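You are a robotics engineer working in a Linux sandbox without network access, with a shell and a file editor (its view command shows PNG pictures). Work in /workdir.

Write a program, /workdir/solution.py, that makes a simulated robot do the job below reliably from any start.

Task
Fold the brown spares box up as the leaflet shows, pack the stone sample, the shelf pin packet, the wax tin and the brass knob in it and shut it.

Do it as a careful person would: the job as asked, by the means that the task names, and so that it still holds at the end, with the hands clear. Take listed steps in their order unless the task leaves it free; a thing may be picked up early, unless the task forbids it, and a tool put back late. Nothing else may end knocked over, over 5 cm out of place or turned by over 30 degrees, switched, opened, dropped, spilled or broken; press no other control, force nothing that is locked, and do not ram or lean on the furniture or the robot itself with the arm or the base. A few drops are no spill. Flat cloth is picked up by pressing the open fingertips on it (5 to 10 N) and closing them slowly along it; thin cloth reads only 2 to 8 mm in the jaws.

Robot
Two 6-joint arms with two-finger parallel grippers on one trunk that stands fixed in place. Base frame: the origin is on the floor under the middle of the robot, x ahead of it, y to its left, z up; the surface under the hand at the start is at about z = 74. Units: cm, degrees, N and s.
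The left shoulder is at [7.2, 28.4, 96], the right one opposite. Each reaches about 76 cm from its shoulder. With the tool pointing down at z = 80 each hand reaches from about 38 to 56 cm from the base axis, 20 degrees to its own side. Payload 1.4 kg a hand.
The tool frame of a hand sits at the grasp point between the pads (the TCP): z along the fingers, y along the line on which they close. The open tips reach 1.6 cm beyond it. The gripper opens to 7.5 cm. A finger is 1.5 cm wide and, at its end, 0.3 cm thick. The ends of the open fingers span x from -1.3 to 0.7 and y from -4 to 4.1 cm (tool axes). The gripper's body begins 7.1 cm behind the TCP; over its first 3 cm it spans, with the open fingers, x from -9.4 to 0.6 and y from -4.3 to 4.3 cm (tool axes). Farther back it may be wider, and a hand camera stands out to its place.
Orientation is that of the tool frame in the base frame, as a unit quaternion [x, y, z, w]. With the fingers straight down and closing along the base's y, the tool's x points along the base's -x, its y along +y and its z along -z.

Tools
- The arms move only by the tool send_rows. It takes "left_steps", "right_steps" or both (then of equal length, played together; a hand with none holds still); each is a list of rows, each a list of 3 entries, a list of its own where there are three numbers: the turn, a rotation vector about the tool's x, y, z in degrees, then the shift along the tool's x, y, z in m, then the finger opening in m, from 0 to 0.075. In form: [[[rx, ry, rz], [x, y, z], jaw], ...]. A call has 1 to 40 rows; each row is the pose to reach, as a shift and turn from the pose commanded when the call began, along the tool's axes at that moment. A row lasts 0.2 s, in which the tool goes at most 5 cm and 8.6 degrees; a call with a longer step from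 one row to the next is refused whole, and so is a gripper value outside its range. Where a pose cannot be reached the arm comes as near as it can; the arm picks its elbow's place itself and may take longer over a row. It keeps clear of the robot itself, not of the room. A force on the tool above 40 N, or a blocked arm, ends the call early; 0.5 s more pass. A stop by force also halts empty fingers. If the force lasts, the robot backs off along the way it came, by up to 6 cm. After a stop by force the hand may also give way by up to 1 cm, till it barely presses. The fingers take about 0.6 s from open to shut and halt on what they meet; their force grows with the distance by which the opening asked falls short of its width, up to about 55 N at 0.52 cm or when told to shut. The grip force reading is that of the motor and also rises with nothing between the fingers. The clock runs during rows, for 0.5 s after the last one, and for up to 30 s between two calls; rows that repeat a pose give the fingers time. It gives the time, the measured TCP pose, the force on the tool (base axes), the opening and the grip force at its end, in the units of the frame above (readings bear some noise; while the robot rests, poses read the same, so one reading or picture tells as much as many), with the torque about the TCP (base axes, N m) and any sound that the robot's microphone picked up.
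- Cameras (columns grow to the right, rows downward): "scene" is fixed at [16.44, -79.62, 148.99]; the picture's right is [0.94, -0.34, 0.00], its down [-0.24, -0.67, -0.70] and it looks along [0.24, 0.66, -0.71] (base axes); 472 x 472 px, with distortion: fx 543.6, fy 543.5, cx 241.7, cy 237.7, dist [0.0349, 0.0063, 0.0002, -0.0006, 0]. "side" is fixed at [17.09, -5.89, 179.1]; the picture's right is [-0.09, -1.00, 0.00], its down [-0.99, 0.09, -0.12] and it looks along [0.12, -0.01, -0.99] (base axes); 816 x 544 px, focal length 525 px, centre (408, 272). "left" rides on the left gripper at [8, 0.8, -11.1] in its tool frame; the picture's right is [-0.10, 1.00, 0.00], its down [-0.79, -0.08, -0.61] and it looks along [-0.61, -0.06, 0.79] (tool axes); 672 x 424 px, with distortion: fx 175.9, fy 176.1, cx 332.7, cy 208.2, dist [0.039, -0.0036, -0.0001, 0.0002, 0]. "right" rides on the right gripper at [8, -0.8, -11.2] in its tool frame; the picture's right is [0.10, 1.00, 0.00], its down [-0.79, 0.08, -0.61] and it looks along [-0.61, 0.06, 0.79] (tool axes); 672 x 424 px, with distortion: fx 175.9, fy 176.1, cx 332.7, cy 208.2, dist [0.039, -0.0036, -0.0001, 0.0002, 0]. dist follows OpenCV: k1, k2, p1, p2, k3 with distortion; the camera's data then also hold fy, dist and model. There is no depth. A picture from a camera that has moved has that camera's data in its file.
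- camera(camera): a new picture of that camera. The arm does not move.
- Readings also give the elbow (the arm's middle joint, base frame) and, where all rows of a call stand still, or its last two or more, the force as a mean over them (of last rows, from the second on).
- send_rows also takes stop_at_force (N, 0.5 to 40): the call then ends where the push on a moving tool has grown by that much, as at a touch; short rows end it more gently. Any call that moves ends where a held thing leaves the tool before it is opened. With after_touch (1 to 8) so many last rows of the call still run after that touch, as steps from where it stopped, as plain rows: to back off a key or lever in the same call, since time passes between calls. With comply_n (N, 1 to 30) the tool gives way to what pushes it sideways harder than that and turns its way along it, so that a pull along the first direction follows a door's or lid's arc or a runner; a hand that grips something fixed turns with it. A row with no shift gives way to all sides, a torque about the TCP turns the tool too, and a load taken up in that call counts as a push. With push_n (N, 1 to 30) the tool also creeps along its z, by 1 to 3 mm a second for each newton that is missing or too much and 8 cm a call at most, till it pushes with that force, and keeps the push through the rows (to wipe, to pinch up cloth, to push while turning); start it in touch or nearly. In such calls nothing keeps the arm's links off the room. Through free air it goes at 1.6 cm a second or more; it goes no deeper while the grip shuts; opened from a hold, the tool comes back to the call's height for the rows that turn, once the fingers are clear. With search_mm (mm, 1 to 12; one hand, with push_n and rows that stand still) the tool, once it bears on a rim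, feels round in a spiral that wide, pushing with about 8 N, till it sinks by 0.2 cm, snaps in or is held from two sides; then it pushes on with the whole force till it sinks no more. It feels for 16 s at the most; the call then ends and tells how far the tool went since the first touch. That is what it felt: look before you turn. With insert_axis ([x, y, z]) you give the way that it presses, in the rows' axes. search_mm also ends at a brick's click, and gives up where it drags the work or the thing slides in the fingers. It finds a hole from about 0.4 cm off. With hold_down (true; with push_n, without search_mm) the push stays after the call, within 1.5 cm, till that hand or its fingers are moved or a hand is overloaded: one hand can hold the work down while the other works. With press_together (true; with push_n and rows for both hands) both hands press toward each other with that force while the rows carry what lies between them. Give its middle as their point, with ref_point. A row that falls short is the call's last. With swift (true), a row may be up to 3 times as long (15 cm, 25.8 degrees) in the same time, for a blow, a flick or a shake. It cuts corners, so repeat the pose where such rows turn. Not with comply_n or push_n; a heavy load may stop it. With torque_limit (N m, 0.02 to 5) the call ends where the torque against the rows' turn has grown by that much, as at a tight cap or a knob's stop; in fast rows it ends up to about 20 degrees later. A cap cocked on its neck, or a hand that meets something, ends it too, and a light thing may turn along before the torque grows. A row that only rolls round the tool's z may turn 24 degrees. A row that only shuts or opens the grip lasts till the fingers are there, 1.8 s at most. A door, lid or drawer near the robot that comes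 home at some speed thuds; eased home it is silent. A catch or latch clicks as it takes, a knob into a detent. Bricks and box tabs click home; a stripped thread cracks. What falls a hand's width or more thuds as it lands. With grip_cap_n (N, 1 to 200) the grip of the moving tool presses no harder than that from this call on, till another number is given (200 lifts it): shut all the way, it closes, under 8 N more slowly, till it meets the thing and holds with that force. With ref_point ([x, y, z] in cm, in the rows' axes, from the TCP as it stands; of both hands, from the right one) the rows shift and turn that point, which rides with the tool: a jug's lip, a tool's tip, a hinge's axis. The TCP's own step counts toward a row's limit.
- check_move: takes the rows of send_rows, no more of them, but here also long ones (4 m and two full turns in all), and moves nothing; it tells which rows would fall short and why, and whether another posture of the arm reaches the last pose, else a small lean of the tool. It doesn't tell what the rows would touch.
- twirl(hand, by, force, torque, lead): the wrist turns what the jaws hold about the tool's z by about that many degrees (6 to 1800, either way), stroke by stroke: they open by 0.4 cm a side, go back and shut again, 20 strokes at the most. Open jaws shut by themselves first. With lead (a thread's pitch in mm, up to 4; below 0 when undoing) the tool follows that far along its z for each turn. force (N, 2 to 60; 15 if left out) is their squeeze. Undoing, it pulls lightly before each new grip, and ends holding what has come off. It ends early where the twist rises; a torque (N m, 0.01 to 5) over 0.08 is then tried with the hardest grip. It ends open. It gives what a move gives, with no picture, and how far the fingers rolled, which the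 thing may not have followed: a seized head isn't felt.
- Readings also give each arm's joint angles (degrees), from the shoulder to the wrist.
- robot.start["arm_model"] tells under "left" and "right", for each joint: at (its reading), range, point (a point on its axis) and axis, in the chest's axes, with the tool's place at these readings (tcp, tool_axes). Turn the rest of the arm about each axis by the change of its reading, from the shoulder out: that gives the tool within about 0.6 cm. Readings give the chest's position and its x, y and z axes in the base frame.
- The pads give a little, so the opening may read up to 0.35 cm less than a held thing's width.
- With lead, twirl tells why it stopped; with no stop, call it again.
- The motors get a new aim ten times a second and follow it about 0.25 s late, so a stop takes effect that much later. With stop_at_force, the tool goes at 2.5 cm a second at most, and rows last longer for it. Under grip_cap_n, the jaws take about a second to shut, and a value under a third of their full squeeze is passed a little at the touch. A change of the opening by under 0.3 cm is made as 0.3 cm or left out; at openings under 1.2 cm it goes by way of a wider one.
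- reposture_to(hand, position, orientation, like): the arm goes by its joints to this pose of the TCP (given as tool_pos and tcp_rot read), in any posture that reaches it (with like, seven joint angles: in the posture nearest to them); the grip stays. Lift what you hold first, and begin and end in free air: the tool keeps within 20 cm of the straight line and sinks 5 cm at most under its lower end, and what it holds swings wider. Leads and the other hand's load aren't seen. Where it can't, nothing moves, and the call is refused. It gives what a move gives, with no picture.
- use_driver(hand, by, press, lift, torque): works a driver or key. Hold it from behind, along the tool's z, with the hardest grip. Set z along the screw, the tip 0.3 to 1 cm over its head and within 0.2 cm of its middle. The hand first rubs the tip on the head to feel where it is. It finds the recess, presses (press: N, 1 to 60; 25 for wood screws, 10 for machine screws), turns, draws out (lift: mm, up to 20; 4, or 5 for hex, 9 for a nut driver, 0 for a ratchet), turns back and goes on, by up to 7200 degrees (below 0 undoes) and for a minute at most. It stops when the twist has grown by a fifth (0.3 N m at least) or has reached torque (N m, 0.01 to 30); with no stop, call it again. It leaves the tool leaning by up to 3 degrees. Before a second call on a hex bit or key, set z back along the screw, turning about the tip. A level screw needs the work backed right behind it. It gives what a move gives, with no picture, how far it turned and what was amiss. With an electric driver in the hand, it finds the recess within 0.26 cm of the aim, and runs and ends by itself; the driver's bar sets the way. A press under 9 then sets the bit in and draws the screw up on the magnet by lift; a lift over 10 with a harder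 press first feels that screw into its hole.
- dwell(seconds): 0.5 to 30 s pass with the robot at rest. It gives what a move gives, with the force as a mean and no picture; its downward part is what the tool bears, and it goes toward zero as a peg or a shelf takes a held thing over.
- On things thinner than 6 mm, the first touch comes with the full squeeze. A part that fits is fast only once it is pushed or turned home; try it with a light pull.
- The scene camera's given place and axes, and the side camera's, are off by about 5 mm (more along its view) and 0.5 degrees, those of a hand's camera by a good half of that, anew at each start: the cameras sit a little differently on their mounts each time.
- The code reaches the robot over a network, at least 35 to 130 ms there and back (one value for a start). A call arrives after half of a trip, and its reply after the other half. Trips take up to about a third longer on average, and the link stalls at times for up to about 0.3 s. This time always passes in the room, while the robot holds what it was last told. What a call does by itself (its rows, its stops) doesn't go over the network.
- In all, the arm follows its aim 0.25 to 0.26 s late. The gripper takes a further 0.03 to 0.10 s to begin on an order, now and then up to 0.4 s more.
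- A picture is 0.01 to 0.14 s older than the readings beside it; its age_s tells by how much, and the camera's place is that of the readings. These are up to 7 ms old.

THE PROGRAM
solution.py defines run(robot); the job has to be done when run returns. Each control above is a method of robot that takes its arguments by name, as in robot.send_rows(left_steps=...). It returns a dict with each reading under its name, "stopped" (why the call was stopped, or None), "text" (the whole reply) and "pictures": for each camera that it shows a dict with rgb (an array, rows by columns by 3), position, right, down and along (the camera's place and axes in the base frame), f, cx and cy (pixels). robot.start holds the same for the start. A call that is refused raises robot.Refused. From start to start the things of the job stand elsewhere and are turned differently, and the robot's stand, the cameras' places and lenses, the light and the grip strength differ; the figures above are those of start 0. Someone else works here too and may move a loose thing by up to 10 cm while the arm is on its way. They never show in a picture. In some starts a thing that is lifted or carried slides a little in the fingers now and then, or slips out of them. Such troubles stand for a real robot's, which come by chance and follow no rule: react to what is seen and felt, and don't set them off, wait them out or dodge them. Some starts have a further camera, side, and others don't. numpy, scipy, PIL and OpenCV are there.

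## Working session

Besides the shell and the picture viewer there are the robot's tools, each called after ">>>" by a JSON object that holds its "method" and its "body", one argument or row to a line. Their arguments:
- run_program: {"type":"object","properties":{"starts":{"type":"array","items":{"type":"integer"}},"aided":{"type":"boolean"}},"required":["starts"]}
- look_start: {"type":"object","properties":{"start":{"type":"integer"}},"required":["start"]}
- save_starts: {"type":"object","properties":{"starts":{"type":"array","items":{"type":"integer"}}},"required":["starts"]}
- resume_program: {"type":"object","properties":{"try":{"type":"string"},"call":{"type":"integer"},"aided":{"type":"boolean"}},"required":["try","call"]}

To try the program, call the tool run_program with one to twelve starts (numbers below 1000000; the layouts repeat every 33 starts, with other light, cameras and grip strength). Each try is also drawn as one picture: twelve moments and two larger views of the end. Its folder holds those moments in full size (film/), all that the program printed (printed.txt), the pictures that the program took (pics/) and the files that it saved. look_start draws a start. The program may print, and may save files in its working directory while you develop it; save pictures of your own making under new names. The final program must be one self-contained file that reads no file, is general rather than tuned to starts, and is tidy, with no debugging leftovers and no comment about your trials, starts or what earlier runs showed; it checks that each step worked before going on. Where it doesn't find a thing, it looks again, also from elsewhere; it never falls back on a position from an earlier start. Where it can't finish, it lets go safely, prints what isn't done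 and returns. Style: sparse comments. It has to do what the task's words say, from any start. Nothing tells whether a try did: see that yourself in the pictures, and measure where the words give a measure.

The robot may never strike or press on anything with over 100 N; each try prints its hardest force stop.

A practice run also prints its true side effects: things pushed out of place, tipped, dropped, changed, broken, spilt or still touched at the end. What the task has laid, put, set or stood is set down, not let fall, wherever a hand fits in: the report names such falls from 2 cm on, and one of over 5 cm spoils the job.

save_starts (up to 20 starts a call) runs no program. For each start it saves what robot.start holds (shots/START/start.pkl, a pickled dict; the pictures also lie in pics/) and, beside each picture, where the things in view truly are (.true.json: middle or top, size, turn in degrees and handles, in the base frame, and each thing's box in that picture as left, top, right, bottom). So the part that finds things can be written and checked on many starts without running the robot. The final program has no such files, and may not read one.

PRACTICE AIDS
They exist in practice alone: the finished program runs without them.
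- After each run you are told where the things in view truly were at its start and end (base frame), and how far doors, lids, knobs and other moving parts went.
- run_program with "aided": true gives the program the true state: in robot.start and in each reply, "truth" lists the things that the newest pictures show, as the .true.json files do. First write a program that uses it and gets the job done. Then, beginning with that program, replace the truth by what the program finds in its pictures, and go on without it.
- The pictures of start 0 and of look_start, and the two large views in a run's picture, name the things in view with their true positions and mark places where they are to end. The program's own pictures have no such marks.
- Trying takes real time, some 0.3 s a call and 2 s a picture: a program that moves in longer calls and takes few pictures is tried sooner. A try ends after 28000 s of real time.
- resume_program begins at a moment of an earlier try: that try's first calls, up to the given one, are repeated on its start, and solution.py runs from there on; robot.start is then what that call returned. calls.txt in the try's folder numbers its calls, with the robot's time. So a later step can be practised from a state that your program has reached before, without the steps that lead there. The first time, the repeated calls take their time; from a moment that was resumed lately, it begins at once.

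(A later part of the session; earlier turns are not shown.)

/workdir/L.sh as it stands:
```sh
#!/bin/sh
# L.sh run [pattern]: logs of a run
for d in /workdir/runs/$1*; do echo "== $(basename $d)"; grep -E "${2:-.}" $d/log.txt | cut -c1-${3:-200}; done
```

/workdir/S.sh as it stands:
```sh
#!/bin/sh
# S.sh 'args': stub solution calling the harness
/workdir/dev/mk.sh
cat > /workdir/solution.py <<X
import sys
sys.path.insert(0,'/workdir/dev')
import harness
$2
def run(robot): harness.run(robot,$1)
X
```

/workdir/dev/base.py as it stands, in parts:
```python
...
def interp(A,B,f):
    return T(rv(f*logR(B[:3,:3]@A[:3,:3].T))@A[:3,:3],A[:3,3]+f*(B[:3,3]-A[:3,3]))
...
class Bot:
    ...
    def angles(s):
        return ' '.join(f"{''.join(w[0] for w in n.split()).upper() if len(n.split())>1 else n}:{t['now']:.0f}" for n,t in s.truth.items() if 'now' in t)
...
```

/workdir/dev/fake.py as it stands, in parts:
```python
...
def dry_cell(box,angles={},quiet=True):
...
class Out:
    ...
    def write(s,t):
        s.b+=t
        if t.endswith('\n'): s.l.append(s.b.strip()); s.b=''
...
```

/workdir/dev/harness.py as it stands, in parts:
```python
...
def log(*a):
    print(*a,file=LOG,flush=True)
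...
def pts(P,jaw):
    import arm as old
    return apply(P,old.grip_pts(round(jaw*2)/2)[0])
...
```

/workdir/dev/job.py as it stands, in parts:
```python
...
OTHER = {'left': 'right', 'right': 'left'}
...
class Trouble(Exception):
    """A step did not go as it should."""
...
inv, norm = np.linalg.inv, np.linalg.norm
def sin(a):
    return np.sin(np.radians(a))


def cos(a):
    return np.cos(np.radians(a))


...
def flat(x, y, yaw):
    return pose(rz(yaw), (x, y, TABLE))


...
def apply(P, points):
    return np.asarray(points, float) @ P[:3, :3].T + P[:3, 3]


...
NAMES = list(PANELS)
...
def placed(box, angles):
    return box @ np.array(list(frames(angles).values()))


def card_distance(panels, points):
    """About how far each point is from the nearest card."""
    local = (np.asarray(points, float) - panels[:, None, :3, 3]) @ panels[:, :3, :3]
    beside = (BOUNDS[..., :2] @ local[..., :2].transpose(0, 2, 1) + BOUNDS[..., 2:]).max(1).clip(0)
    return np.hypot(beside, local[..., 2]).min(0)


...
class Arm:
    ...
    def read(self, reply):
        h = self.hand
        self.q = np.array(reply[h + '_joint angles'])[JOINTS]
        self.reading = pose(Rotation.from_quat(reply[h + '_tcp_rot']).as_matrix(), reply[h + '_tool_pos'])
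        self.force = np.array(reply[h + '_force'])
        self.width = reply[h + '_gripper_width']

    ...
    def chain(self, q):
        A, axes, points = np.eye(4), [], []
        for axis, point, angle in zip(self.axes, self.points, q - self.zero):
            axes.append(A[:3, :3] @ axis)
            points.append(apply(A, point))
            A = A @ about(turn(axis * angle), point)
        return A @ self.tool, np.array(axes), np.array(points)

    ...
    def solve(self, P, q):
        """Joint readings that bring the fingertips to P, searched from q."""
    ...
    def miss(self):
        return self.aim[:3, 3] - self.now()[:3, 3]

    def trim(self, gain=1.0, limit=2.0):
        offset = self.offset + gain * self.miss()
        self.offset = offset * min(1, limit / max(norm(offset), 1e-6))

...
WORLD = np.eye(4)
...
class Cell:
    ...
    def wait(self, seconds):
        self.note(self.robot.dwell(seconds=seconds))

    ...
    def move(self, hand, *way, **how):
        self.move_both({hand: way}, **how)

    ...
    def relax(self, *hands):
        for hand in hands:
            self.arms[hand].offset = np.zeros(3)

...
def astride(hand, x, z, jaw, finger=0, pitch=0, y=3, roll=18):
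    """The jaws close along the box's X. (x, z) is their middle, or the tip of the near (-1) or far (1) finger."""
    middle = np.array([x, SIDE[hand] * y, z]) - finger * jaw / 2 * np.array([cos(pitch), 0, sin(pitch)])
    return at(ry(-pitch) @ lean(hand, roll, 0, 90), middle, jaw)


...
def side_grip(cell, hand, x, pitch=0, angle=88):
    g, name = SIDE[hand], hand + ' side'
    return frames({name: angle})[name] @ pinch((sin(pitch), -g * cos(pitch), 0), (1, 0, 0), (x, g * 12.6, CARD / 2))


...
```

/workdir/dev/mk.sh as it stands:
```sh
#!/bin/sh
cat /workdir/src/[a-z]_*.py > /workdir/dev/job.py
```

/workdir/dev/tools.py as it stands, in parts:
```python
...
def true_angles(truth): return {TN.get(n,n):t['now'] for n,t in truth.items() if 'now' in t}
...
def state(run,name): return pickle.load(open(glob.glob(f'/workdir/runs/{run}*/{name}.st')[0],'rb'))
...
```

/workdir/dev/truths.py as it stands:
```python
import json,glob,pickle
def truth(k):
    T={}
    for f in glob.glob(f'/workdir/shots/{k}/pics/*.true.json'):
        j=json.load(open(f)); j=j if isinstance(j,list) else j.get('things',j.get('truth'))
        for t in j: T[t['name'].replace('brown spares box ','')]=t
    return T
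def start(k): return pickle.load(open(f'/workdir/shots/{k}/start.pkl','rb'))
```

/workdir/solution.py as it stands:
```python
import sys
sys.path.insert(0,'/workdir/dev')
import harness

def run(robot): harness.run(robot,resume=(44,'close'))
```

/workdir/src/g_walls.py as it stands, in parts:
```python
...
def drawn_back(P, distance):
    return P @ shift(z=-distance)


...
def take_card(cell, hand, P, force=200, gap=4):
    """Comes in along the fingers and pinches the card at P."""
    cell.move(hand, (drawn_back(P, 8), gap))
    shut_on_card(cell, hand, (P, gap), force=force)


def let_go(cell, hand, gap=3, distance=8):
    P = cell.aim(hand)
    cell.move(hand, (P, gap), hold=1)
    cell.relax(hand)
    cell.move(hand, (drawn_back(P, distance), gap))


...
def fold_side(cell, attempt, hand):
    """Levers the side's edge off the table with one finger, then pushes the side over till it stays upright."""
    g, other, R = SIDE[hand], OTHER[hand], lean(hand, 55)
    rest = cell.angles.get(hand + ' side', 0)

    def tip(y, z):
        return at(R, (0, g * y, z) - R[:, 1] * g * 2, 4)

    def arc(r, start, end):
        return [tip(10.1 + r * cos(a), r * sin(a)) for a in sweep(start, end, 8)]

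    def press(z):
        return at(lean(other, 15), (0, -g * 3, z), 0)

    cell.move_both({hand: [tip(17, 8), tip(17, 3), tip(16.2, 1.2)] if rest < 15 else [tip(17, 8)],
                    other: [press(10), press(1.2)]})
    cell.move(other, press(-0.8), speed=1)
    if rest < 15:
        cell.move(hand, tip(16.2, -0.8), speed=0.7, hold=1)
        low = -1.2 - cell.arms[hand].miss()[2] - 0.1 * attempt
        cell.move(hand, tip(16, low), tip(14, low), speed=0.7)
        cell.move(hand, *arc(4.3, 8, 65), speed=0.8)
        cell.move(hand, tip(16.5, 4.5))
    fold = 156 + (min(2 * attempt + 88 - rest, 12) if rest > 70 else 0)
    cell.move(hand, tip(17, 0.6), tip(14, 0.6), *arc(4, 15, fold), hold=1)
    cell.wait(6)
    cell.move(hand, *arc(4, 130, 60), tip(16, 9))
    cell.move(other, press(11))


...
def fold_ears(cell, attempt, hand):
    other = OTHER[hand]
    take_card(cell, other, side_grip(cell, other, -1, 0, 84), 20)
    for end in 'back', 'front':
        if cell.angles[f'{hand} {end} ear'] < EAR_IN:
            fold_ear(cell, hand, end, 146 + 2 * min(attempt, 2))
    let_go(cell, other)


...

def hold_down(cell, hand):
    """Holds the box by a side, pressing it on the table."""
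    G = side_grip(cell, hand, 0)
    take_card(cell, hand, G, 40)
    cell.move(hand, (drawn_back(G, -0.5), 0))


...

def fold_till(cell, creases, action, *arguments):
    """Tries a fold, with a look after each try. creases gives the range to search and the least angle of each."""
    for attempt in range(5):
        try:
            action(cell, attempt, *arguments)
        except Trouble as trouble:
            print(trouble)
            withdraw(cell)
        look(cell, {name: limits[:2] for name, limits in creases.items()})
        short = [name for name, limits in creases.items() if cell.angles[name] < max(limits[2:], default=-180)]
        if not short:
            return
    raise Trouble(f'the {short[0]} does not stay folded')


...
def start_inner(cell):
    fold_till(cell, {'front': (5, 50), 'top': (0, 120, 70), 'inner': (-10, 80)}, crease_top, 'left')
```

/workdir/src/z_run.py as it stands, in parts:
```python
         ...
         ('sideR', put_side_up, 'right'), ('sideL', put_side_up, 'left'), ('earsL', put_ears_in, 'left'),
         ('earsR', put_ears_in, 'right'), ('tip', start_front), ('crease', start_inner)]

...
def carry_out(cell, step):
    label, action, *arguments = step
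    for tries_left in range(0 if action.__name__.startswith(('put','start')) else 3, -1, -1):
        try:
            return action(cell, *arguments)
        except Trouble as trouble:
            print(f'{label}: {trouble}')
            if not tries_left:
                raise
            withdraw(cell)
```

>>> {"method": "resume_program", "body": {
  "try": "044_start27",
  "call": 114,
  "aided": true
}}

```text
start 27: the program ran to its end; ended at 666 s after 225 calls; force stops 0; side effects: none; picture: runs/046_start27/film.png
truly, at the start (base frame, cm): brown spares box middle [44.7, 9.8, 74.1], turned -81.0 degrees; stone sample middle [55.1, 30.5, 74.9], turned 66.0 degrees; brown spares box inside top [44.8, 9.9, 74.2], turned -81.0 degrees; shelf pin packet middle [69.1, 31.5, 74.9], turned -98.0 degrees; wax tin middle [54.6, -15.6, 74.9], turned 160.0 degrees; brass knob middle [39.7, -14.7, 75.0], turned 29.0 degrees; brown spares box right front ear middle [37.1, -4.2, 74.1], turned to -0.0 degrees (shut 90.0, open 0.0); brown spares box left front ear middle [33.2, 20.9, 74.1], turned to -0.0 degrees (shut 90.0, open 0.0); brown spares box right side middle [46.6, -2.7, 74.1], turned to 0.0 degrees (shut 90.0, open 0.0); brown spares box left side middle [42.7, 22.4, 74.1], turned to 0.0 degrees (shut 90.0, open 0.0); brown spares box inner wall middle [29.7, 7.5, 74.1], turned to -0.0 degrees (shut 90.0, open 0.0); brown spares box wall top middle [32.4, 7.9, 74.1], turned to -0.0 degrees (shut 90.0, open 0.0); brown spares box front wall middle [35.2, 8.4, 74.1], turned to -0.0 degrees (shut 90.0, open 0.0); brown spares box left back ear middle [52.1, 23.8, 74.1], turned to 0.0 degrees (shut 90.0, open 0.0); brown spares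 box right back ear middle [56.0, -1.2, 74.1], turned to 0.0 degrees (shut 90.0, open 0.0); brown spares box back wall middle [54.1, 11.3, 74.1], turned to -0.0 degrees (shut 90.0, open 0.0)
truly, at the end (base frame, cm): brown spares box middle [41.7, 0.8, 74.1], turned -91.0 degrees; stone sample middle [48.2, 34.6, 74.9], turned 94.0 degrees; brown spares box inside top [41.8, 0.8, 74.2], turned -91.0 degrees; shelf pin packet middle [37.3, 30.5, 74.9], turned -89.0 degrees; wax tin middle [39.4, -29.4, 74.9], turned -149.0 degrees; brass knob middle [49.4, -25.4, 75.0], turned 9.0 degrees; brown spares box left front ear middle [34.9, 8.2, 76.8], turned to 85.1 degrees (shut 90.0, open 0.0); brown spares box right side middle [41.5, -9.4, 76.7], turned to 87.7 degrees (shut 90.0, open 0.0); brown spares box left side middle [41.9, 11.0, 76.7], turned to 87.1 degrees (shut 90.0, open 0.0); brown spares box right front ear middle [34.6, -6.4, 76.8], turned to 85.2 degrees (shut 90.0, open 0.0); brown spares box right back ear middle [48.6, -6.8, 76.8], turned to 84.0 degrees (shut 90.0, open 0.0); brown spares box left back ear middle [48.8, 8.1, 76.8], turned to 84.7 degrees (shut 90.0, open 0.0); brown spares box inner wall middle [29.5, 1.0, 78.4], turned to 0.2 degrees (shut 90.0, open 0.0); brown spares box front wall middle [32.2, 0.9, 74.7], turned to 14.1 degrees (shut 90.0, open 0.0); brown spares box wall top middle [29.7, 1.0, 75.6], turned to 71.7 degrees (shut 90.0, open 0.0); brown spares box back wall middle [51.3, 0.6, 74.1], turned to 0.0 degrees (shut 90.0, open 0.0)
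truly, parts that move: brown spares box right front ear turns from 90 (shut) to 0 (open) degrees: -0 at the start, -26.2 to 146 on the way, 85.2 at the end; brown spares box left front ear turns from 90 (shut) to 0 (open) degrees: -0 at the start, -35.6 to 145.4 on the way, 85.1 at the end; brown spares box right side turns from 90 (shut) to 0 (open) degrees: 0 at the start, 0 to 148.5 on the way, 87.7 at the end; brown spares box left side turns from 90 (shut) to 0 (open) degrees: 0 at the start, 0 to 151.8 on the way, 87.1 at the end; brown spares box inner wall turns from 90 (shut) to 0 (open) degrees: -0 at the start, -0.7 to 13.2 on the way, 0.2 at the end; brown spares box wall top turns from 90 (shut) to 0 (open) degrees: -0 at the start, -0 to 132.3 on the way, 71.7 at the end; brown spares box front wall turns from 90 (shut) to 0 (open) degrees: -0 at the start, -0.2 to 89 on the way, 14.1 at the end; brown spares box left back ear turns from 90 (shut) to 0 (open) degrees: 0 at the start, -35.6 to 146.9 on the way, 84.7 at the end
```

```bash
cd /workdir && ./L.sh 046 "SEEN .*sup|STATE|>>|:127[5-8] |crease_top" 165 | cut -d' ' -f1- | head -75
```

```text
== 046_start27
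118 fold_side:1275 R -0.0,-13.5,1.4 e-0.0,-0.7,0.4 w4.00 F[  2 -17  11] | 40.6,1.9,3 
119 fold_side:1276 R -0.0,-11.9,5.1 e-0.0,-1.1,-0.5 w4.00 F[  3 -13   9] | 40.6,1.9,3 RS:44
120 fold_side:1277 R 0.2,-15.4,6.2 e0.2,-0.0,0.0 w4.00 F[-3  1  1] | 40.6,1.9,3 RS:22
131 SEEN fold_till:1367 39.7,1.1,2.5 err -0.9,-0.6,-0.5 sup 488/495 RS:85[87](79/80) RFE:-10[-10](46/46) RBE:-9[-10](29/30)
STATE sideR call 131 t 206 | 40.6,1.8,3 RFE:-10 RS:87 RBE:-10
135 fold_side:1275 L -0.1,13.6,1.6 e-0.1,0.7,0.4 w3.97 F[ 0 20 14] | 40.6,1.8,3 
136 fold_side:1276 L -0.2,12.3,4.1 e-0.2,1.5,-1.5 w4.06 F[ 2 14  3] | 40.6,1.3,4 LS:26
137 fold_side:1277 L 0.2,15.3,6.1 e0.2,-0.0,0.0 w4.00 F[-3 -1  1] | 40.6,1.3,4 LS:7
148 SEEN fold_till:1367 39.8,-1.0,2.8 err -0.9,-0.7,-1.2 sup 466/473 LS:7[9](57/57) LFE:0[0](32/32) LBE:1[0](25/25)
152 fold_side:1275 L -0.0,13.5,1.6 e-0.0,0.6,0.5 w4.03 F[ 1 13  9] | 40.7,-0.2,4 
153 fold_side:1276 L -0.2,11.1,5.0 e-0.2,0.3,-0.5 w4.06 F[ 3  2 -2] | 40.7,-0.2,4 LS:55
154 fold_side:1277 L 0.2,15.4,6.1 e0.2,0.0,-0.1 w4.03 F[-1 -1 -2] | 40.7,-0.2,4 LS:24
165 SEEN fold_till:1367 39.8,-1.0,2.8 err -0.9,-0.8,-1.2 sup 570/581 LS:87[89](93/93) LFE:-16[-16](49/52) LBE:-15[-16](39/39)
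STATE sideL call 165 t 277 | 40.7,-0.2,4 RFE:-10 LFE:-16 RS:86 LS:89 LBE:-16 RBE:-10
190 SEEN fold_till:1367 39.8,-0.8,2.7 err -0.8,-0.7,-1.3 sup 575/597 LFE:85[85](38/47) LBE:85[85](26/29) LS:84[86](102/104) RS:82[83](77/78)
STATE earsL call 190 t 344 | 40.6,0.0,4 RFE:-10 LFE:85 RS:83 LS:86 LBE:85 RBE:-10
215 SEEN fold_till:1367 39.8,-1.0,2.8 err -0.8,-0.7,-1.2 sup 591/627 RFE:85[85](32/44) RBE:85[84](24/26) LS:82[83](102/102) RS:85[86](85/89)
STATE earsR call 215 t 411 | 40.6,-0.3,4 RFE:85 LFE:85 RS:86 LS:83 LBE:85 RBE:84
229 SEEN fold_till:1367 40.0,-1.1,2.5 err -0.9,-0.7,-0.5 sup 574/624 front:24[23](44/50) RS:84[86](81/88)
STATE tip call 229 t 439 | 40.8,-0.4,3 RFE:84 LFE:84 RS:86 LS:83 front:23 LBE:85 RBE:84
233 crease_top:1346 L -14.8,3.3,2.2 e-0.2,0.3,-0.1 w7.25 F[1 0 1] | 40.8,-0.3,3 
234 crease_top:1347 L -3.0,2.8,7.7 e-0.5,-0.2,0.0 w7.25 F[-4  2  0] | 40.9,-0.3,3 RFE:90 LFE:90 top:5 front:89
235 crease_top:1349 L -6.9,3.1,7.5 e-0.3,0.1,-0.1 w0.12 F[ 2 -2  0] | 41.1,-0.1,2 top:2 front:86
   NEAR crease_top:1350 2.3
236 crease_top:1350 L -10.6,3.3,3.1 e-0.4,0.3,1.0 w0.12 F[ 3  0 14] | 41.0,-0.1,2 RFE:85 LFE:85 inner:13 top:104 front:15
237 crease_top:1351 L -8.4,3.4,3.0 e-0.9,0.4,-0.2 w4.46 F[ 1 -2  0] | 41.1,0.0,2 LFE:98 LS:87 inner:3 top:52 front:40
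238 crease_top:1353 L -7.5,3.1,2.6 e-0.7,0.1,0.0 w4.46 F[-4  2  2] | 41.1,0.0,2 LFE:86 front:53
239 crease_top:1353 L -7.4,3.0,2.2 e-1.1,-0.0,0.1 w4.50 F[-6  2  5] | 41.1,0.0,2 top:57
240 crease_top:1353 L -7.8,3.0,1.8 e-1.6,-0.0,0.1 w4.53 F[-7  2  6] | 41.1,0.0,2 top:64 front:47
242 crease_top:1355 L -9.5,3.0,9.9 e0.0,-0.0,-0.1 w5.95 F[ 1  1 -3] | 41.1,0.0,2 top:52 front:42
243 crease_top:1356 R -0.1,-9.8,2.0 e-0.1,0.4,-0.1 w3.01 F[1 0 1] | 41.1,0.0,2 
244 crease_top:1356 R -0.0,-10.3,10.1 e-0.0,0.1,0.0 w3.01 F[ 0  1 -2] | 41.1,0.0,2 
251 SEEN fold_till:1367 40.3,-0.8,1.1 err -0.9,-0.7,-0.9 sup 682/757 front:42[42](34/36) top:28[52](35/58) inner:29[3](139/156)
255 crease_top:1346 L -14.9,3.4,2.3 e-0.3,0.4,-0.0 w7.44 F[-1  0  2] | 41.1,0.0,2 top:62 front:46
256 crease_top:1347 L -2.8,2.8,7.7 e-0.3,-0.2,0.0 w7.47 F[-3  2  0] | 42.0,0.6,-1 front:60
257 crease_top:1349 L -8.4,3.4,7.5 e-1.8,0.4,-0.1 w0.43 F[-1 -1  3] | 42.0,0.6,-1 inner:-1 top:64 front:41
   NEAR crease_top:1350 2.3
258 crease_top:1350 L -10.1,2.9,3.2 e0.1,-0.1,1.1 w0.12 F[ 8  2 15] | 40.9,0.8,3 inner:12 top:120 front:-0
259 crease_top:1351 L -9.1,3.5,3.0 e-1.5,0.5,-0.2 w4.50 F[ 1 -2  1] | 41.1,0.8,2 LFE:83 inner:4 top:91 front:14
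260 crease_top:1353 L -8.1,3.5,2.6 e-1.4,0.5,-0.0 w4.53 F[-7  3  4] | 41.2,0.8,1 inner:7 top:121
261 crease_top:1353 L -8.0,3.5,2.0 e-1.7,0.5,-0.1 w4.53 F[-4  1  3] | 41.3,0.8,1 LFE:85 top:128 front:10
262 crease_top:1353 L -8.1,3.6,1.6 e-1.8,0.6,-0.1 w4.53 F[-6  2  4] | 41.4,0.8,1 top:132 front:6
264 crease_top:1355 L -9.5,3.0,10.0 e0.0,-0.0,-0.0 w5.98 F[ 0  1 -2] | 41.4,0.7,1 inner:3 top:77 front:19
265 crease_top:1356 R -0.0,-9.7,2.0 e-0.0,0.5,-0.1 w3.01 F[0 1 1] | 41.4,0.7,1 
266 crease_top:1356 R 0.2,-10.1,10.0 e0.2,0.3,-0.1 w3.01 F[ 1  0 -2] | 41.4,0.7,1 
273 SEEN fold_till:1367 40.6,-0.0,-0.1 err -0.8,-0.7,-1.1 sup 660/731 front:19[19](38/40) top:57[77](5/10) inner:25[3](132/158)
277 crease_top:1346 L -14.5,3.4,2.3 e0.1,0.4,0.0 w7.47 F[0 0 2] | 41.5,0.7,0 inner:7 top:125 front:-0
278 crease_top:1347 L -2.5,2.9,7.7 e-0.0,-0.1,0.1 w7.47 F[-4  3  1] | 41.5,0.8,0 inner:3 top:81 front:27
279 crease_top:1349 L -6.6,3.0,7.5 e0.0,0.0,-0.1 w0.00 F[ 4 -1 -1] | 41.5,0.8,0 top:78
   NEAR crease_top:1350 2.3
280 crease_top:1350 L -10.5,2.7,2.7 e-0.3,-0.3,0.5 w0.00 F[-3  1  6] | 41.5,0.8,0 LFE:83 LS:91 front:3
281 crease_top:1351 L -8.0,3.2,3.2 e-0.5,0.2,-0.0 w4.53 F[ 3 -3 -2] | 41.6,0.8,0 LFE:104 LS:87 top:71 front:14
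282 crease_top:1353 L -6.6,2.8,2.6 e0.1,-0.2,0.0 w4.53 F[-3  1  0] | 41.6,0.8,0 LFE:85
283 crease_top:1353 L -6.2,2.8,2.0 e0.1,-0.2,-0.1 w4.53 F[-2  1  1] | 41.6,0.8,0 
284 crease_top:1353 L -6.1,2.8,1.7 e0.1,-0.2,0.0 w4.53 F[-2  2  1] | 41.6,0.8,0 
286 crease_top:1355 L -9.5,3.0,10.0 e0.0,-0.0,-0.0 w6.04 F[ 1  0 -2] | 41.6,0.8,0 
287 crease_top:1356 R -0.1,-9.9,2.0 e-0.1,0.3,-0.0 w3.01 F[-1  0  1] | 41.6,0.8,0 
288 crease_top:1356 R 0.2,-10.1,10.0 e0.2,0.3,-0.1 w3.01 F[ 1  0 -2] | 41.6,0.8,0 
295 SEEN fold_till:1367 40.8,0.1,-1.0 err -0.8,-0.7,-1.0 sup 643/733 front:14[14](44/52) top:63[69](8/9) inner:8[1](117/142)
299 crease_top:1346 L -15.0,3.4,2.3 e-0.4,0.4,0.0 w7.25 F[ 0 -1  1] | 41.6,0.7,0 
300 crease_top:1347 L -2.6,2.9,7.8 e-0.1,-0.1,0.1 w7.25 F[-3  1  0] | 41.6,0.7,0 top:80 front:26
301 crease_top:1349 L -6.6,3.1,7.6 e0.0,0.1,-0.1 w0.00 F[ 3 -3 -1] | 41.6,0.7,0 top:78
   NEAR crease_top:1350 2.3
302 crease_top:1350 L -10.5,2.6,2.8 e-0.3,-0.4,0.6 w0.00 F[-3  1  6] | 41.6,0.7,-1 LS:91 front:4
303 crease_top:1351 L -7.7,3.1,3.1 e-0.2,0.1,-0.1 w4.53 F[ 3 -2 -2] | 41.6,0.8,-1 LFE:108 LS:87 inner:-0 top:71 front:14
304 crease_top:1353 L -6.4,2.9,2.7 e0.3,-0.1,0.1 w4.53 F[-2  2  1] | 41.6,0.8,-1 LFE:85
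305 crease_top:1353 L -6.2,2.9,2.2 e0.1,-0.1,0.1 w4.53 F[-3  2  0] | 41.6,0.8,-1 
306 crease_top:1353 L -6.1,2.9,1.8 e0.2,-0.1,0.1 w4.53 F[-3  2  1] | 41.6,0.8,-1 
308 crease_top:1355 L -9.5,3.0,10.0 e0.0,-0.0,-0.0 w6.04 F[ 2  0 -2] | 41.6,0.8,-1 
309 crease_top:1356 R -0.0,-9.9,2.0 e-0.0,0.2,-0.0 w3.01 F[-2 -2  2] | 41.6,0.8,-1 
310 crease_top:1356 R 0.3,-10.2,10.0 e0.3,0.2,-0.1 w3.01 F[ 1  0 -2] | 41.6,0.8,-1 
317 SEEN fold_till:1367 40.9,0.0,-1.5 err -0.7,-0.8,-0.5 sup 637/730 front:14[14](44/51) top:63[71](8/9) inner:9[-0](115/142)
321 crease_top:1346 L -15.0,3.4,2.2 e-0.4,0.4,-0.1 w7.50 F[-1 -1  1] | 41.7,0.7,-1 
322 crease_top:1347 L -2.6,2.9,7.7 e-0.1,-0.1,0.0 w7.50 F[-3  2  0] | 41.7,0.7,-1 inner:3 top:88 front:36
```

```bash
cd /workdir/dev && cat > t24.py <<'E'
from fake import *
from scipy.spatial import cKDTree
A={'left side':88,'right side':88,'left front ear':85,'right front ear':85,'left back ear':85,'right back ear':85}
keep=np.array([('ear' in n or 'side' in n or n=='floor') for n in NAMES])
import job
def dist(P,jaw):
    panels=placed(WORLD,A).copy(); panels[~keep,2,3]=-100
    return card_distance(panels,harness.pts(P,jaw)).min()
for cx in (39,32.5):
  c=dry_cell(flat(cx,0,0)); arm=c.arms['left']
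  for r in (2.3,3.3):
    for y in (3,0,-2):
      for roll in (18,30,40):
        q=arm.q; out=[]
        for t in range(0,75,2):
            P,_=astride('left',-12.2+r*sin(t),.3+r*cos(t),0,0,-t,y,roll)
            try: q=arm.solve(c.box@P,q)
            except Trouble as e: break
            if t in(42,52,62): out.append(f"{t}: card {dist(P,0):.1f} hand "+'/'.join(f"{cKDTree(harness.pts(side_grip(c,'right',x),0)).query(harness.pts(P,0))[0].min():.1f}" for x in (0,5)))
        if cx==39 or (r,y)==(3.3,0): print(cx,r,y,roll,'max',t-2,' | '.join(out))
E
python3 t24.py
```

```text
39 2.3 3 18 max 50 42: card 0.0 hand 3.5/5.1
39 2.3 3 30 max 58 42: card 0.0 hand 5.1/6.9 | 52: card 0.0 hand 5.2/7.1
39 2.3 3 40 max 64 42: card 0.1 hand 6.5/8.4 | 52: card 0.0 hand 6.6/8.6 | 62: card 0.0 hand 6.6/8.7
39 2.3 0 18 max 50 42: card 2.0 hand 0.6/3.4
39 2.3 0 30 max 58 42: card 1.3 hand 2.5/4.4 | 52: card 1.1 hand 2.6/4.7
39 2.3 0 40 max 66 42: card 0.6 hand 3.8/6.0 | 52: card 0.2 hand 3.9/6.5 | 62: card 0.2 hand 4.0/6.5
39 2.3 -2 18 max 48 42: card 0.4 hand 0.3/1.9
39 2.3 -2 30 max 58 42: card 1.2 hand 1.3/3.1 | 52: card 0.7 hand 1.4/3.6
39 2.3 -2 40 max 66 42: card 1.7 hand 2.3/4.5 | 52: card 1.2 hand 2.4/4.8 | 62: card 0.2 hand 2.2/4.8
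39 3.3 3 18 max 50 42: card 0.1 hand 3.2/4.4
39 3.3 3 30 max 56 42: card 0.0 hand 4.7/6.4 | 52: card 0.0 hand 4.7/6.7
39 3.3 3 40 max 62 42: card 0.1 hand 6.3/7.9 | 52: card 0.0 hand 6.3/8.0 | 62: card 0.0 hand 6.4/8.0
39 3.3 0 18 max 48 42: card 2.4 hand 0.6/2.8
39 3.3 0 30 max 56 42: card 1.6 hand 2.1/3.8 | 52: card 1.6 hand 2.1/4.1
39 3.3 0 40 max 64 42: card 1.0 hand 3.4/5.4 | 52: card 0.8 hand 3.5/5.7 | 62: card 0.7 hand 3.7/5.7
39 3.3 -2 18 max 46 42: card 0.6 hand 0.1/1.2
39 3.3 -2 30 max 56 42: card 1.4 hand 0.5/2.3 | 52: card 1.1 hand 0.6/2.7
39 3.3 -2 40 max 64 42: card 2.0 hand 1.7/4.1 | 52: card 1.7 hand 1.8/4.3 | 62: card 0.5 hand 2.2/4.3
32.5 3.3 0 18 max -2 
32.5 3.3 0 30 max -2 
32.5 3.3 0 40 max -2 
```

```bash
cd /workdir && python3 - <<'E'
p='src/g_walls.py'; s=open(p).read()
a=s.index("    cell.move(other, press(-0.8), speed=1)"); b=s.index("    cell.wait(6)")
s=s[:a]+'''    cell.move(other, press(-1.2), speed=1)
    cell.move(hand, tip(16.2, 1.2))
    cell.move(hand, tip(16.2, -0.8), speed=0.7, hold=1)
    table = -0.8 - cell.arms[hand].miss()[2]
    if rest < 15:
        low = table - 0.4 - 0.05 * attempt
        cell.move(hand, tip(16, low), tip(14, low), *arc(4.2, 8, 32), *arc(4.5, 40, 80), tip(16.5, 5), speed=0.8)
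    fold = 156 + (min(2 * attempt + 88 - rest, 12) if rest > 70 else 0)
    cell.move(hand, tip(16.5, table + 0.25), tip(14, table + 0.25), speed=1)
    cell.move(hand, *arc(4, 15, fold), hold=1)
'''+s[b:]
s=s.replace("""{hand: [tip(17, 8), tip(17, 3), tip(16.2, 1.2)] if rest < 15 else [tip(17, 8)],
                    other: [press(10), press(1.2)]})""","{hand: [tip(17, 8), tip(17, 4)], other: [press(10), press(1.2)]})")
s=s.replace("""146 + 2 * min(attempt, 2))
    let_go""","""146 + 2 * min(attempt, 2))
    cell.move(other, (side_grip(cell, other, -1, 0, 98), 0), hold=2)
    let_go""")
a=s.index("def hold_down("); b=s.index("def fold_till(")
s=s[:a]+'''def hold_down(cell, hand, x):
    """Holds the box by a side, pressing it on the table."""
    G = side_grip(cell, hand, x, 0, 89)
    take_card(cell, hand, G, 40)
    cell.move(hand, (drawn_back(G, -0.5), 0))


def crease_top(cell, attempt, hand):
    """Pinches the inner wall and bends it over the front wall till it keeps a square fold."""
    def near(x, z, jaw=7.4, pitch=0):
        return astride(hand, x, z, jaw, -1, pitch, -0.5, 40)

    def bent(front, tilt, wall=5.25):
        return near(-6.95 - wall * cos(front) + 2.6 * sin(tilt), 0.1 + wall * sin(front) + 2.6 * cos(tilt), 0, -tilt)

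    front, top = cell.angles['front'], cell.angles.get('top', 0)
    hold_down(cell, OTHER[hand], 4)
    cell.move(hand, astride(hand, -8, 13, 7.4, 0, 0, 10, 40))
    if top < 30:
        cell.move(hand, near(-18.3, 9), near(-18.3, 2.3))
        cell.move(hand, *[near(-6.95 - 10.6 * cos(a), 10.7 * sin(a) - np.interp(a, (20, 62), (1.4, 2.7)))
                          for a in range(22, 95, 8)], speed=1.5)
        cell.move(hand, near(-6.6, 7.95, 0), jaw_speed=1, hold=2, grip_cap_n=200)
        cell.move(hand, *[bent(*a, 4.8) for a in ((100, 15), (100, 30), (80, 34))], speed=1)
    else:
        take_card(cell, hand, bent(front, front + top - 90)[0], gap=5)
    cell.move(hand, bent(55, 40, 4.9), bent(30, 48, 4.9), bent(8, 56, 5), bent(-8, 60, 5), speed=1, hold=1)
    cell.wait(5)
    cell.move(hand, bent(20, 50), bent(45, 50), bent(72, 58), bent(42, 38), speed=1)
    let_go(cell, hand)
    let_go(cell, OTHER[hand])


def roll_inner(cell, attempt, hand):
    """One finger stands the front wall up, the other rolls the inner wall down behind the ears."""
    arm = cell.arms[hand]

    def near(x, z, jaw=7.4, pitch=0):
        return astride(hand, x, z, jaw, -1, pitch)

    hold_down(cell, OTHER[hand], 3)
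    cell.move(hand, astride(hand, -10, 13, 7.4, y=12), near(-13.4, 10.5), near(-13.4, 1.3), grip_cap_n=30)
    cell.move(hand, *[near(-7.05 - 5.3 * cos(a), max(1.3, 5.3 * sin(a) - 1.2)) for a in range(30, 88, 8)], speed=1)
    for stop in ((-7.3, 4.3, 7.4, 38), (-7.3, 4.3, 7.4, 38), (-7.4, 4.2, 4.6, 38), (-7.3, 4, 4.4, 18), (-7.2, 3.6, 4.2, 4),
                 (-7.1, 2.8, 3.5), (-7.05, 2.2, 2.7), (-7.05, 1.8, 1.6), (-7.05, 1.6, 0.8)):
        arm.trim(0.7, 1.6)
        cell.move(hand, near(*stop), speed=1, jaw_speed=0.5)
        if arm.width > stop[2] + 0.7:
            raise Trouble('the inner wall jams')
    cell.move(hand, astride(hand, -6.7, 1.6, 0), hold=3)


'''+s[b:]
s=s.replace("{'front': (5, 50), 'top': (0, 120, 70), 'inner': (-10, 80)}","{'front': (5, 60), 'top': (0, 120, 70)}")
open(p,'w').write(s)
p='src/z_run.py'; s=open(p).read()
s=s.replace("('crease', start_inner)]","('crease', start_inner),\n         ('roll', roll_inner, 0, 'left')]").replace("('put','start')","('put','start','roll')")
open(p,'w').write(s)
E
./S.sh "resume=(46,'tip')"; cd dev; python3 dry2.py sideR roll 39
```

```text
sideR 39 TABLE fold_side:1276 -1.4
sideL 37 TABLE fold_side:1276 -1.4
earsL 57
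earsR 57
tip 25
the left hand cannot reach [32.6 -0.5 80.5]
crease 44
roll 25 NEAR roll_inner:1370 2.2
```

```bash
cd /workdir && sed -i 's/bent(20, 50), bent(45, 50), bent(72, 58), bent(42, 38)/bent(20, 50), bent(40, 50), bent(56, 50), bent(34, 33)/' src/g_walls.py && ./S.sh "resume=(46,'tip')"; cd dev; python3 dry2.py crease roll 40.5
```

```text
crease 41
roll 25 NEAR roll_inner:1370 2.2
```

>>> {"method": "resume_program", "body": {
  "try": "046_start27",
  "call": 229,
  "aided": true
}}

```text
start 27: the program ran to its end; ended at 557 s after 59 calls; force stops 0; side effects: spares front is still touched; spares inner is still touched; spares right side is still touched; picture: runs/047_start27/film.png
truly, at the start (base frame, cm): brown spares box middle [44.7, 9.8, 74.1], turned -81.0 degrees; stone sample middle [55.1, 30.5, 74.9], turned 66.0 degrees; brown spares box inside top [44.8, 9.9, 74.2], turned -81.0 degrees; shelf pin packet middle [69.1, 31.5, 74.9], turned -98.0 degrees; wax tin middle [54.6, -15.6, 74.9], turned 160.0 degrees; brass knob middle [39.7, -14.7, 75.0], turned 29.0 degrees; brown spares box right front ear middle [37.1, -4.2, 74.1], turned to -0.0 degrees (shut 90.0, open 0.0); brown spares box left front ear middle [33.2, 20.9, 74.1], turned to -0.0 degrees (shut 90.0, open 0.0); brown spares box right side middle [46.6, -2.7, 74.1], turned to 0.0 degrees (shut 90.0, open 0.0); brown spares box left side middle [42.7, 22.4, 74.1], turned to 0.0 degrees (shut 90.0, open 0.0); brown spares box inner wall middle [29.7, 7.5, 74.1], turned to -0.0 degrees (shut 90.0, open 0.0); brown spares box wall top middle [32.4, 7.9, 74.1], turned to -0.0 degrees (shut 90.0, open 0.0); brown spares box front wall middle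 [35.2, 8.4, 74.1], turned to -0.0 degrees (shut 90.0, open 0.0); brown spares box left back ear middle [52.1, 23.8, 74.1], turned to 0.0 degrees (shut 90.0, open 0.0); brown spares box right back ear middle [56.0, -1.2, 74.1], turned to 0.0 degrees (shut 90.0, open 0.0); brown spares box back wall middle [54.1, 11.3, 74.1], turned to -0.0 degrees (shut 90.0, open 0.0)
truly, at the end (base frame, cm): brown spares box middle [41.4, 0.1, 74.1], turned -88.0 degrees; stone sample middle [48.2, 34.6, 74.9], turned 94.0 degrees; brown spares box inside top [41.5, 0.1, 74.2], turned -88.0 degrees; shelf pin packet middle [37.3, 30.5, 74.9], turned -89.0 degrees; wax tin middle [39.4, -29.4, 74.9], turned -149.0 degrees; brass knob middle [49.4, -25.4, 75.0], turned 9.0 degrees; brown spares box right side middle [41.7, -10.1, 76.7], turned to 88.8 degrees (shut 90.0, open 0.0); brown spares box inner wall middle [35.2, -0.1, 76.9], turned to 94.8 degrees (shut 90.0, open 0.0); brown spares box front wall middle [34.4, -0.1, 76.7], turned to 89.3 degrees (shut 90.0, open 0.0); brown spares box left front ear middle [34.4, 7.0, 76.7], turned to 89.6 degrees (shut 90.0, open 0.0); brown spares box wall top middle [34.6, -0.1, 79.3], turned to 78.2 degrees (shut 90.0, open 0.0); brown spares box right back ear middle [50.4, -7.9, 76.7], turned to 41.8 degrees (shut 90.0, open 0.0); brown spares box left side middle [41.0, 10.2, 76.7], turned to 90.0 degrees (shut 90.0, open 0.0); brown spares box right front ear middle [34.9, -7.3, 76.7], turned to 89.6 degrees (shut 90.0, open 0.0); brown spares box back wall middle [50.9, 0.4, 74.1], turned to 0.1 degrees (shut 90.0, open 0.0); brown spares box left back ear middle [48.1, 7.6, 76.7], turned to 85.5 degrees (shut 90.0, open 0.0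)
truly, parts that move: brown spares box right front ear turns from 90 (shut) to 0 (open) degrees: -0 at the start, -26.2 to 146 on the way, 89.6 at the end; brown spares box left front ear turns from 90 (shut) to 0 (open) degrees: -0 at the start, -35.6 to 145.4 on the way, 89.6 at the end; brown spares box right side turns from 90 (shut) to 0 (open) degrees: 0 at the start, 0 to 148.5 on the way, 88.8 at the end; brown spares box left side turns from 90 (shut) to 0 (open) degrees: 0 at the start, 0 to 151.8 on the way, 90 at the end; brown spares box inner wall turns from 90 (shut) to 0 (open) degrees: -0 at the start, -0.7 to 94.8 on the way, 94.8 at the end; brown spares box wall top turns from 90 (shut) to 0 (open) degrees: -0 at the start, -0 to 139.1 on the way, 78.2 at the end; brown spares box front wall turns from 90 (shut) to 0 (open) degrees: -0 at the start, -0 to 90.5 on the way, 89.3 at the end; brown spares box left back ear turns from 90 (shut) to 0 (open) degrees: 0 at the start, -35.6 to 146.9 on the way, 85.5 at the end
```

```bash
cd /workdir && ./L.sh 047 "." 165 | head -60
```

```text
== 047_start27
230 hold_down:1331 R 4.7,-10.0,10.4 e0.7,0.3,-0.2 w4.00 F[-3 -2  0] | 40.8,-0.4,3 RFE:84 LFE:84 RS:86 LS:83 front:23 LBE:85 RBE:84
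231 hold_down:1331 R 4.0,-9.9,2.6 e0.0,0.2,-0.0 w0.12 F[4 2 6] | 40.8,-0.3,3 RS:88 RBE:69
232 hold_down:1332 R 4.0,-9.9,2.4 e0.0,0.2,0.4 w0.12 F[-5 -1  8] | 40.8,-0.3,3 
233 crease_top:1345 L -7.9,10.0,13.0 e0.1,0.0,0.0 w7.25 F[-3  0  0] | 40.8,-0.3,3 
234 crease_top:1347 L -15.0,-0.0,2.1 e-0.4,0.5,-0.2 w7.25 F[0 0 2] | 40.8,-0.3,3 front:16
235 crease_top:1348 L -3.0,-0.8,8.2 e-0.5,-0.3,0.2 w7.25 F[-5  1  1] | 41.0,-0.3,3 RFE:89 LFE:89 inner:5 top:6 front:87
236 crease_top:1350 L -6.9,-0.5,7.9 e-0.3,-0.0,-0.1 w0.12 F[ 3 -2  0] | 41.2,-0.2,2 inner:3 top:3 front:85
237 crease_top:1351 L -6.7,-0.5,7.3 e-0.4,-0.0,0.3 w0.12 F[-1  1  4] | 41.1,-0.2,3 inner:15 top:34 front:76
   >> the left forearm leant on something, up to 14 N
238 crease_top:1354 L -9.9,-0.4,1.7 e-0.2,0.1,1.0 w0.12 F[-6  7  7] | 41.1,-0.3,3 RFE:86 LFE:86 inner:8 top:139 front:3
   >> the left forearm leant on something, up to 14 N
239 wait 5 | 41.1,-0.2,3 LS:86
   >> the left forearm leant on something, up to 11 N
240 crease_top:1356 L -10.1,-0.5,5.2 e-0.2,0.0,-0.0 w0.12 F[ 3 -2  1] | 40.9,0.0,3 t1 inner:3 top:88 front:31
241 crease_top:1357 L -9.9,-0.5,5.1 e0.0,0.0,-0.1 w3.01 F[ 4 -2 -2] | 40.9,0.0,3 top:82 front:26
242 crease_top:1357 L -6.2,4.5,10.2 e0.3,-0.2,-0.1 w3.01 F[ 1  1 -1] | 40.9,0.0,3 
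243 crease_top:1358 R 3.9,-9.8,2.1 e-0.1,0.4,-0.0 w3.01 F[1 1 1] | 40.9,0.0,3 
244 crease_top:1358 R 4.2,-9.9,9.9 e0.2,0.4,-0.2 w3.01 F[ 1  0 -2] | 40.9,0.0,3 
251 SEEN fold_till:1388 40.1,-0.8,2.2 err -0.8,-0.7,-0.8 sup 511/688 front:52[25](8/55) top:1[82](0/5)
252 hold_down:1331 R 4.7,-10.0,10.5 e0.7,0.3,-0.1 w4.00 F[-3  0 -1] | 40.9,0.0,3 
253 hold_down:1331 R 4.1,-9.9,2.4 e0.1,0.2,-0.2 w0.12 F[-4 -1  0] | 41.2,0.1,3 RBE:20
254 hold_down:1332 R 4.0,-9.9,2.2 e0.0,0.3,0.1 w0.12 F[0 0 4] | 41.1,0.0,3 
255 crease_top:1345 L -7.8,10.0,13.0 e0.2,-0.0,0.0 w7.50 F[-3  0 -1] | 41.1,0.0,3 
256 crease_top:1347 L -15.3,0.1,2.1 e-0.7,0.6,-0.2 w7.47 F[-1  2  4] | 41.1,0.0,3 top:116 front:-0
257 crease_top:1348 L -2.4,-0.6,8.0 e0.1,-0.1,0.1 w7.50 F[-2  2  0] | 41.1,0.0,3 top:83 front:25
258 crease_top:1350 L -6.6,-0.5,7.8 e-0.0,0.0,-0.1 w0.00 F[ 4 -2 -1] | 41.1,0.0,3 
259 crease_top:1351 L -6.5,-0.3,6.8 e-0.2,0.2,-0.1 w0.00 F[0 0 1] | 41.1,0.0,3 
   >> the left forearm leant on something, up to 7 N
260 crease_top:1354 L -9.6,-0.6,1.4 e0.0,-0.1,0.7 w0.00 F[-1  0  9] | 41.1,0.0,3 front:14
   >> the left forearm leant on something, up to 7 N
261 wait 5 | 41.1,0.1,3 
   >> the left forearm leant on something, up to 7 N
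262 crease_top:1356 L -10.5,-0.3,5.4 e-0.6,0.2,0.1 w0.00 F[ 4 -1 -2] | 41.1,0.1,3 
263 crease_top:1357 L -10.2,-0.4,5.2 e-0.3,0.1,-0.0 w3.01 F[ 2 -2 -1] | 41.1,0.1,3 inner:-1 top:74
264 crease_top:1357 L -6.4,4.4,10.3 e0.2,-0.3,-0.1 w3.01 F[ 1 -1 -1] | 41.1,0.1,3 
265 crease_top:1358 R 4.0,-9.9,1.9 e-0.0,0.3,-0.1 w3.01 F[-4 -2  1] | 41.1,0.1,3 RBE:42
266 crease_top:1358 R 4.3,-10.1,10.0 e0.3,0.2,-0.1 w3.01 F[-1  1 -2] | 41.1,0.1,3 
273 SEEN fold_till:1388 40.3,-0.7,1.9 err -0.8,-0.7,-1.1 sup 694/791 front:13[15](47/54) top:74[73](51/51)
273 SEEN crease 40.3,-0.7,1.9 err -0.8,-0.7,-1.1
STATE crease call 273 t 528 | 41.1,0.1,3 RFE:85 LFE:85 RS:88 LS:86 top:73 front:15 LBE:86 RBE:42
274 hold_down:1331 R 3.0,-10.3,10.7 e0.0,0.0,0.1 w4.00 F[-5 -2  0] | 41.1,0.1,3 
275 hold_down:1331 R 3.1,-10.0,2.5 e0.1,0.2,-0.1 w0.12 F[2 0 1] | 41.2,0.1,3 
276 hold_down:1332 R 3.0,-9.9,2.4 e0.0,0.2,0.3 w0.12 F[1 1 9] | 41.2,0.1,3 
277 roll_inner:1369 L -10.0,3.4,1.2 e-0.3,0.4,-0.1 w7.50 F[0 1 2] | 41.2,0.1,3 
   NEAR roll_inner:1370 2.2
278 roll_inner:1370 L -5.1,3.1,4.2 e-1.4,0.1,0.1 w7.50 F[-5  2  2] | 41.3,0.1,2 RFE:88 front:66
279 roll_inner:1374 L -4.5,3.4,5.6 e-0.2,0.4,-1.0 w7.50 F[-1 -2 -2] | 41.4,0.2,2 LFE:87 front:72
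280 roll_inner:1374 L -3.9,3.2,6.5 e0.4,0.2,-0.1 w7.50 F[-2  2 -3] | 41.4,0.1,2 t3 LFE:93 RS:92 front:85
281 roll_inner:1374 L -5.2,3.1,5.9 e0.3,0.1,0.3 w4.59 F[-2  2  2] | 41.5,0.2,1 t2 LFE:89 top:78
282 roll_inner:1374 L -4.8,2.6,5.2 e0.4,-0.4,0.6 w4.31 F[-3  2  1] | 41.5,0.2,1 RS:89 LS:89 inner:2 top:88 front:87
283 roll_inner:1374 L -4.5,2.6,4.1 e0.6,-0.4,0.4 w4.31 F[-2  1  3] | 41.5,0.2,1 RFE:93 LFE:93 inner:15 top:93 front:90
284 roll_inner:1374 L -4.9,2.7,2.9 e0.4,-0.3,0.1 w3.47 F[-2  1  4] | 41.5,0.2,1 RFE:90 LFE:90 inner:34 top:99
285 roll_inner:1374 L -5.7,2.7,2.2 e0.0,-0.3,-0.0 w2.64 F[ 3 -1  2] | 41.5,0.2,1 inner:53
286 roll_inner:1374 L -6.1,2.8,1.8 e0.2,-0.2,0.0 w1.24 F[ 1 -3  2] | 41.4,0.1,2 inner:87 top:83
287 roll_inner:1374 L -6.4,2.8,1.7 e0.3,-0.2,0.1 w1.05 F[ 3 -3  2] | 41.4,0.1,2 inner:94 top:79
288 roll_inner:1377 L -6.3,2.8,1.8 e0.4,-0.2,0.2 w1.02 F[ 1 -1  0] | 41.4,0.1,2 
288 SEEN roll 40.3,-0.7,1.9 err -1.1,-0.8,-0.1
STATE roll call 288 t 558 | 41.4,0.1,2 RFE:90 LFE:90 RS:89 LS:90 inner:95 top:78 front:89 LBE:86 RBE:42
END t 558 real 268 calls 288
```

```bash
cd /workdir && cat > dev/exp.py <<'E'
from harness import *
from job import *
def rep(c,t):
    A=true_angles(c.robot.truth); f,w,i=A['front'],A['top'],A['inner']
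    log('   ',t,f,w,i,'foot x %.2f z %.2f'%(-6.95-5.25*cos(f)-.46*cos(f+w)-5.1*cos(f+w+i),.08+5.25*sin(f)+.46*sin(f+w)+5.1*sin(f+w+i)),'clicks',c.clicks)
def exp(c):
    h='left'; c.relax(h)
    far=lambda x,z,j=1.5,p=-10:astride(h,x,z,j,1,p)
    c.move(h,far(-5.8,2,1.8,0),hold=1); rep(c,'open')
    c.move(h,far(-6.0,1.8,1.7),hold=1); rep(c,'pitched')
    for x,z in ((-6.8,1.8),(-7.6,1.8),(-8.2,1.8),(-8.2,1.2),(-8.2,.6),(-8.2,.2)):
        c.move(h,far(x,z),speed=.5,hold=1); rep(c,f'{x} {z}')
    c.move(h,astride(h,-6.7,1,3),hold=1); rep(c,'open')
E
./S.sh "resume=(47,'roll'),exp=exp.exp" "import exp"; cd dev; cat > t25.py <<'E'
from tools import *
st=state('047','crease'); arm=st['arms']['left']; box=st['box']; q=arm.q
for t,roll,y in ((60,40,-.5),(56,40,-.5),(52,40,-.5),(56,32,0),(52,25,0),(60,40,-2.5)):
    P=astride('left',-12.2+2.6*sin(t),.3+2.6*cos(t),0,0,-t,y,roll)[0]
    try: q=arm.solve(box@P,q); print(t,roll,y,apply(inv(box),arm.chain(q)[2][2:]).round(1).tolist(),q)
    except Trouble as e: print(t,roll,e)
E
python3 t25.py
```

```text
60 40 -0.5 [[-9.7, 17.8, 29.2], [8.9, 6.8, 16.2], [8.5, 7.0, 7.9], [3.3, 6.4, 8.6]] [ 28.75  74.19  60.45  76.43  25.47 -55.92]
56 40 -0.5 [[-10.5, 18.0, 31.5], [7.6, 7.1, 17.7], [8.0, 6.9, 9.4], [2.7, 6.4, 9.6]] [ 29.24  68.92  67.86  68.27  27.16 -52.93]
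52 40 -0.5 [[-11.4, 18.3, 33.5], [6.2, 7.4, 19.1], [7.3, 6.7, 10.8], [2.0, 6.4, 10.5]] [ 29.79  64.07  74.55  60.7   28.98 -50.23]
56 32 0 [[-10.1, 17.0, 28.6], [9.1, 4.7, 17.8], [8.6, 5.0, 9.5], [3.3, 4.9, 10.0]] [ 30.68  75.4   53.71  83.2   32.88 -58.52]
52 25 0 [[-10.7, 16.0, 28.4], [8.6, 2.4, 19.4], [8.3, 2.7, 11.0], [3.0, 3.0, 11.2]] [ 33.14  76.03  48.48  86.72  39.38 -58.3 ]
60 40 -2.5 [[-10.1, 16.9, 28.5], [8.5, 4.9, 16.4], [8.6, 4.9, 8.1], [3.4, 4.4, 8.6]] [ 30.84  75.7   56.62  75.03  24.49 -51.78]
```

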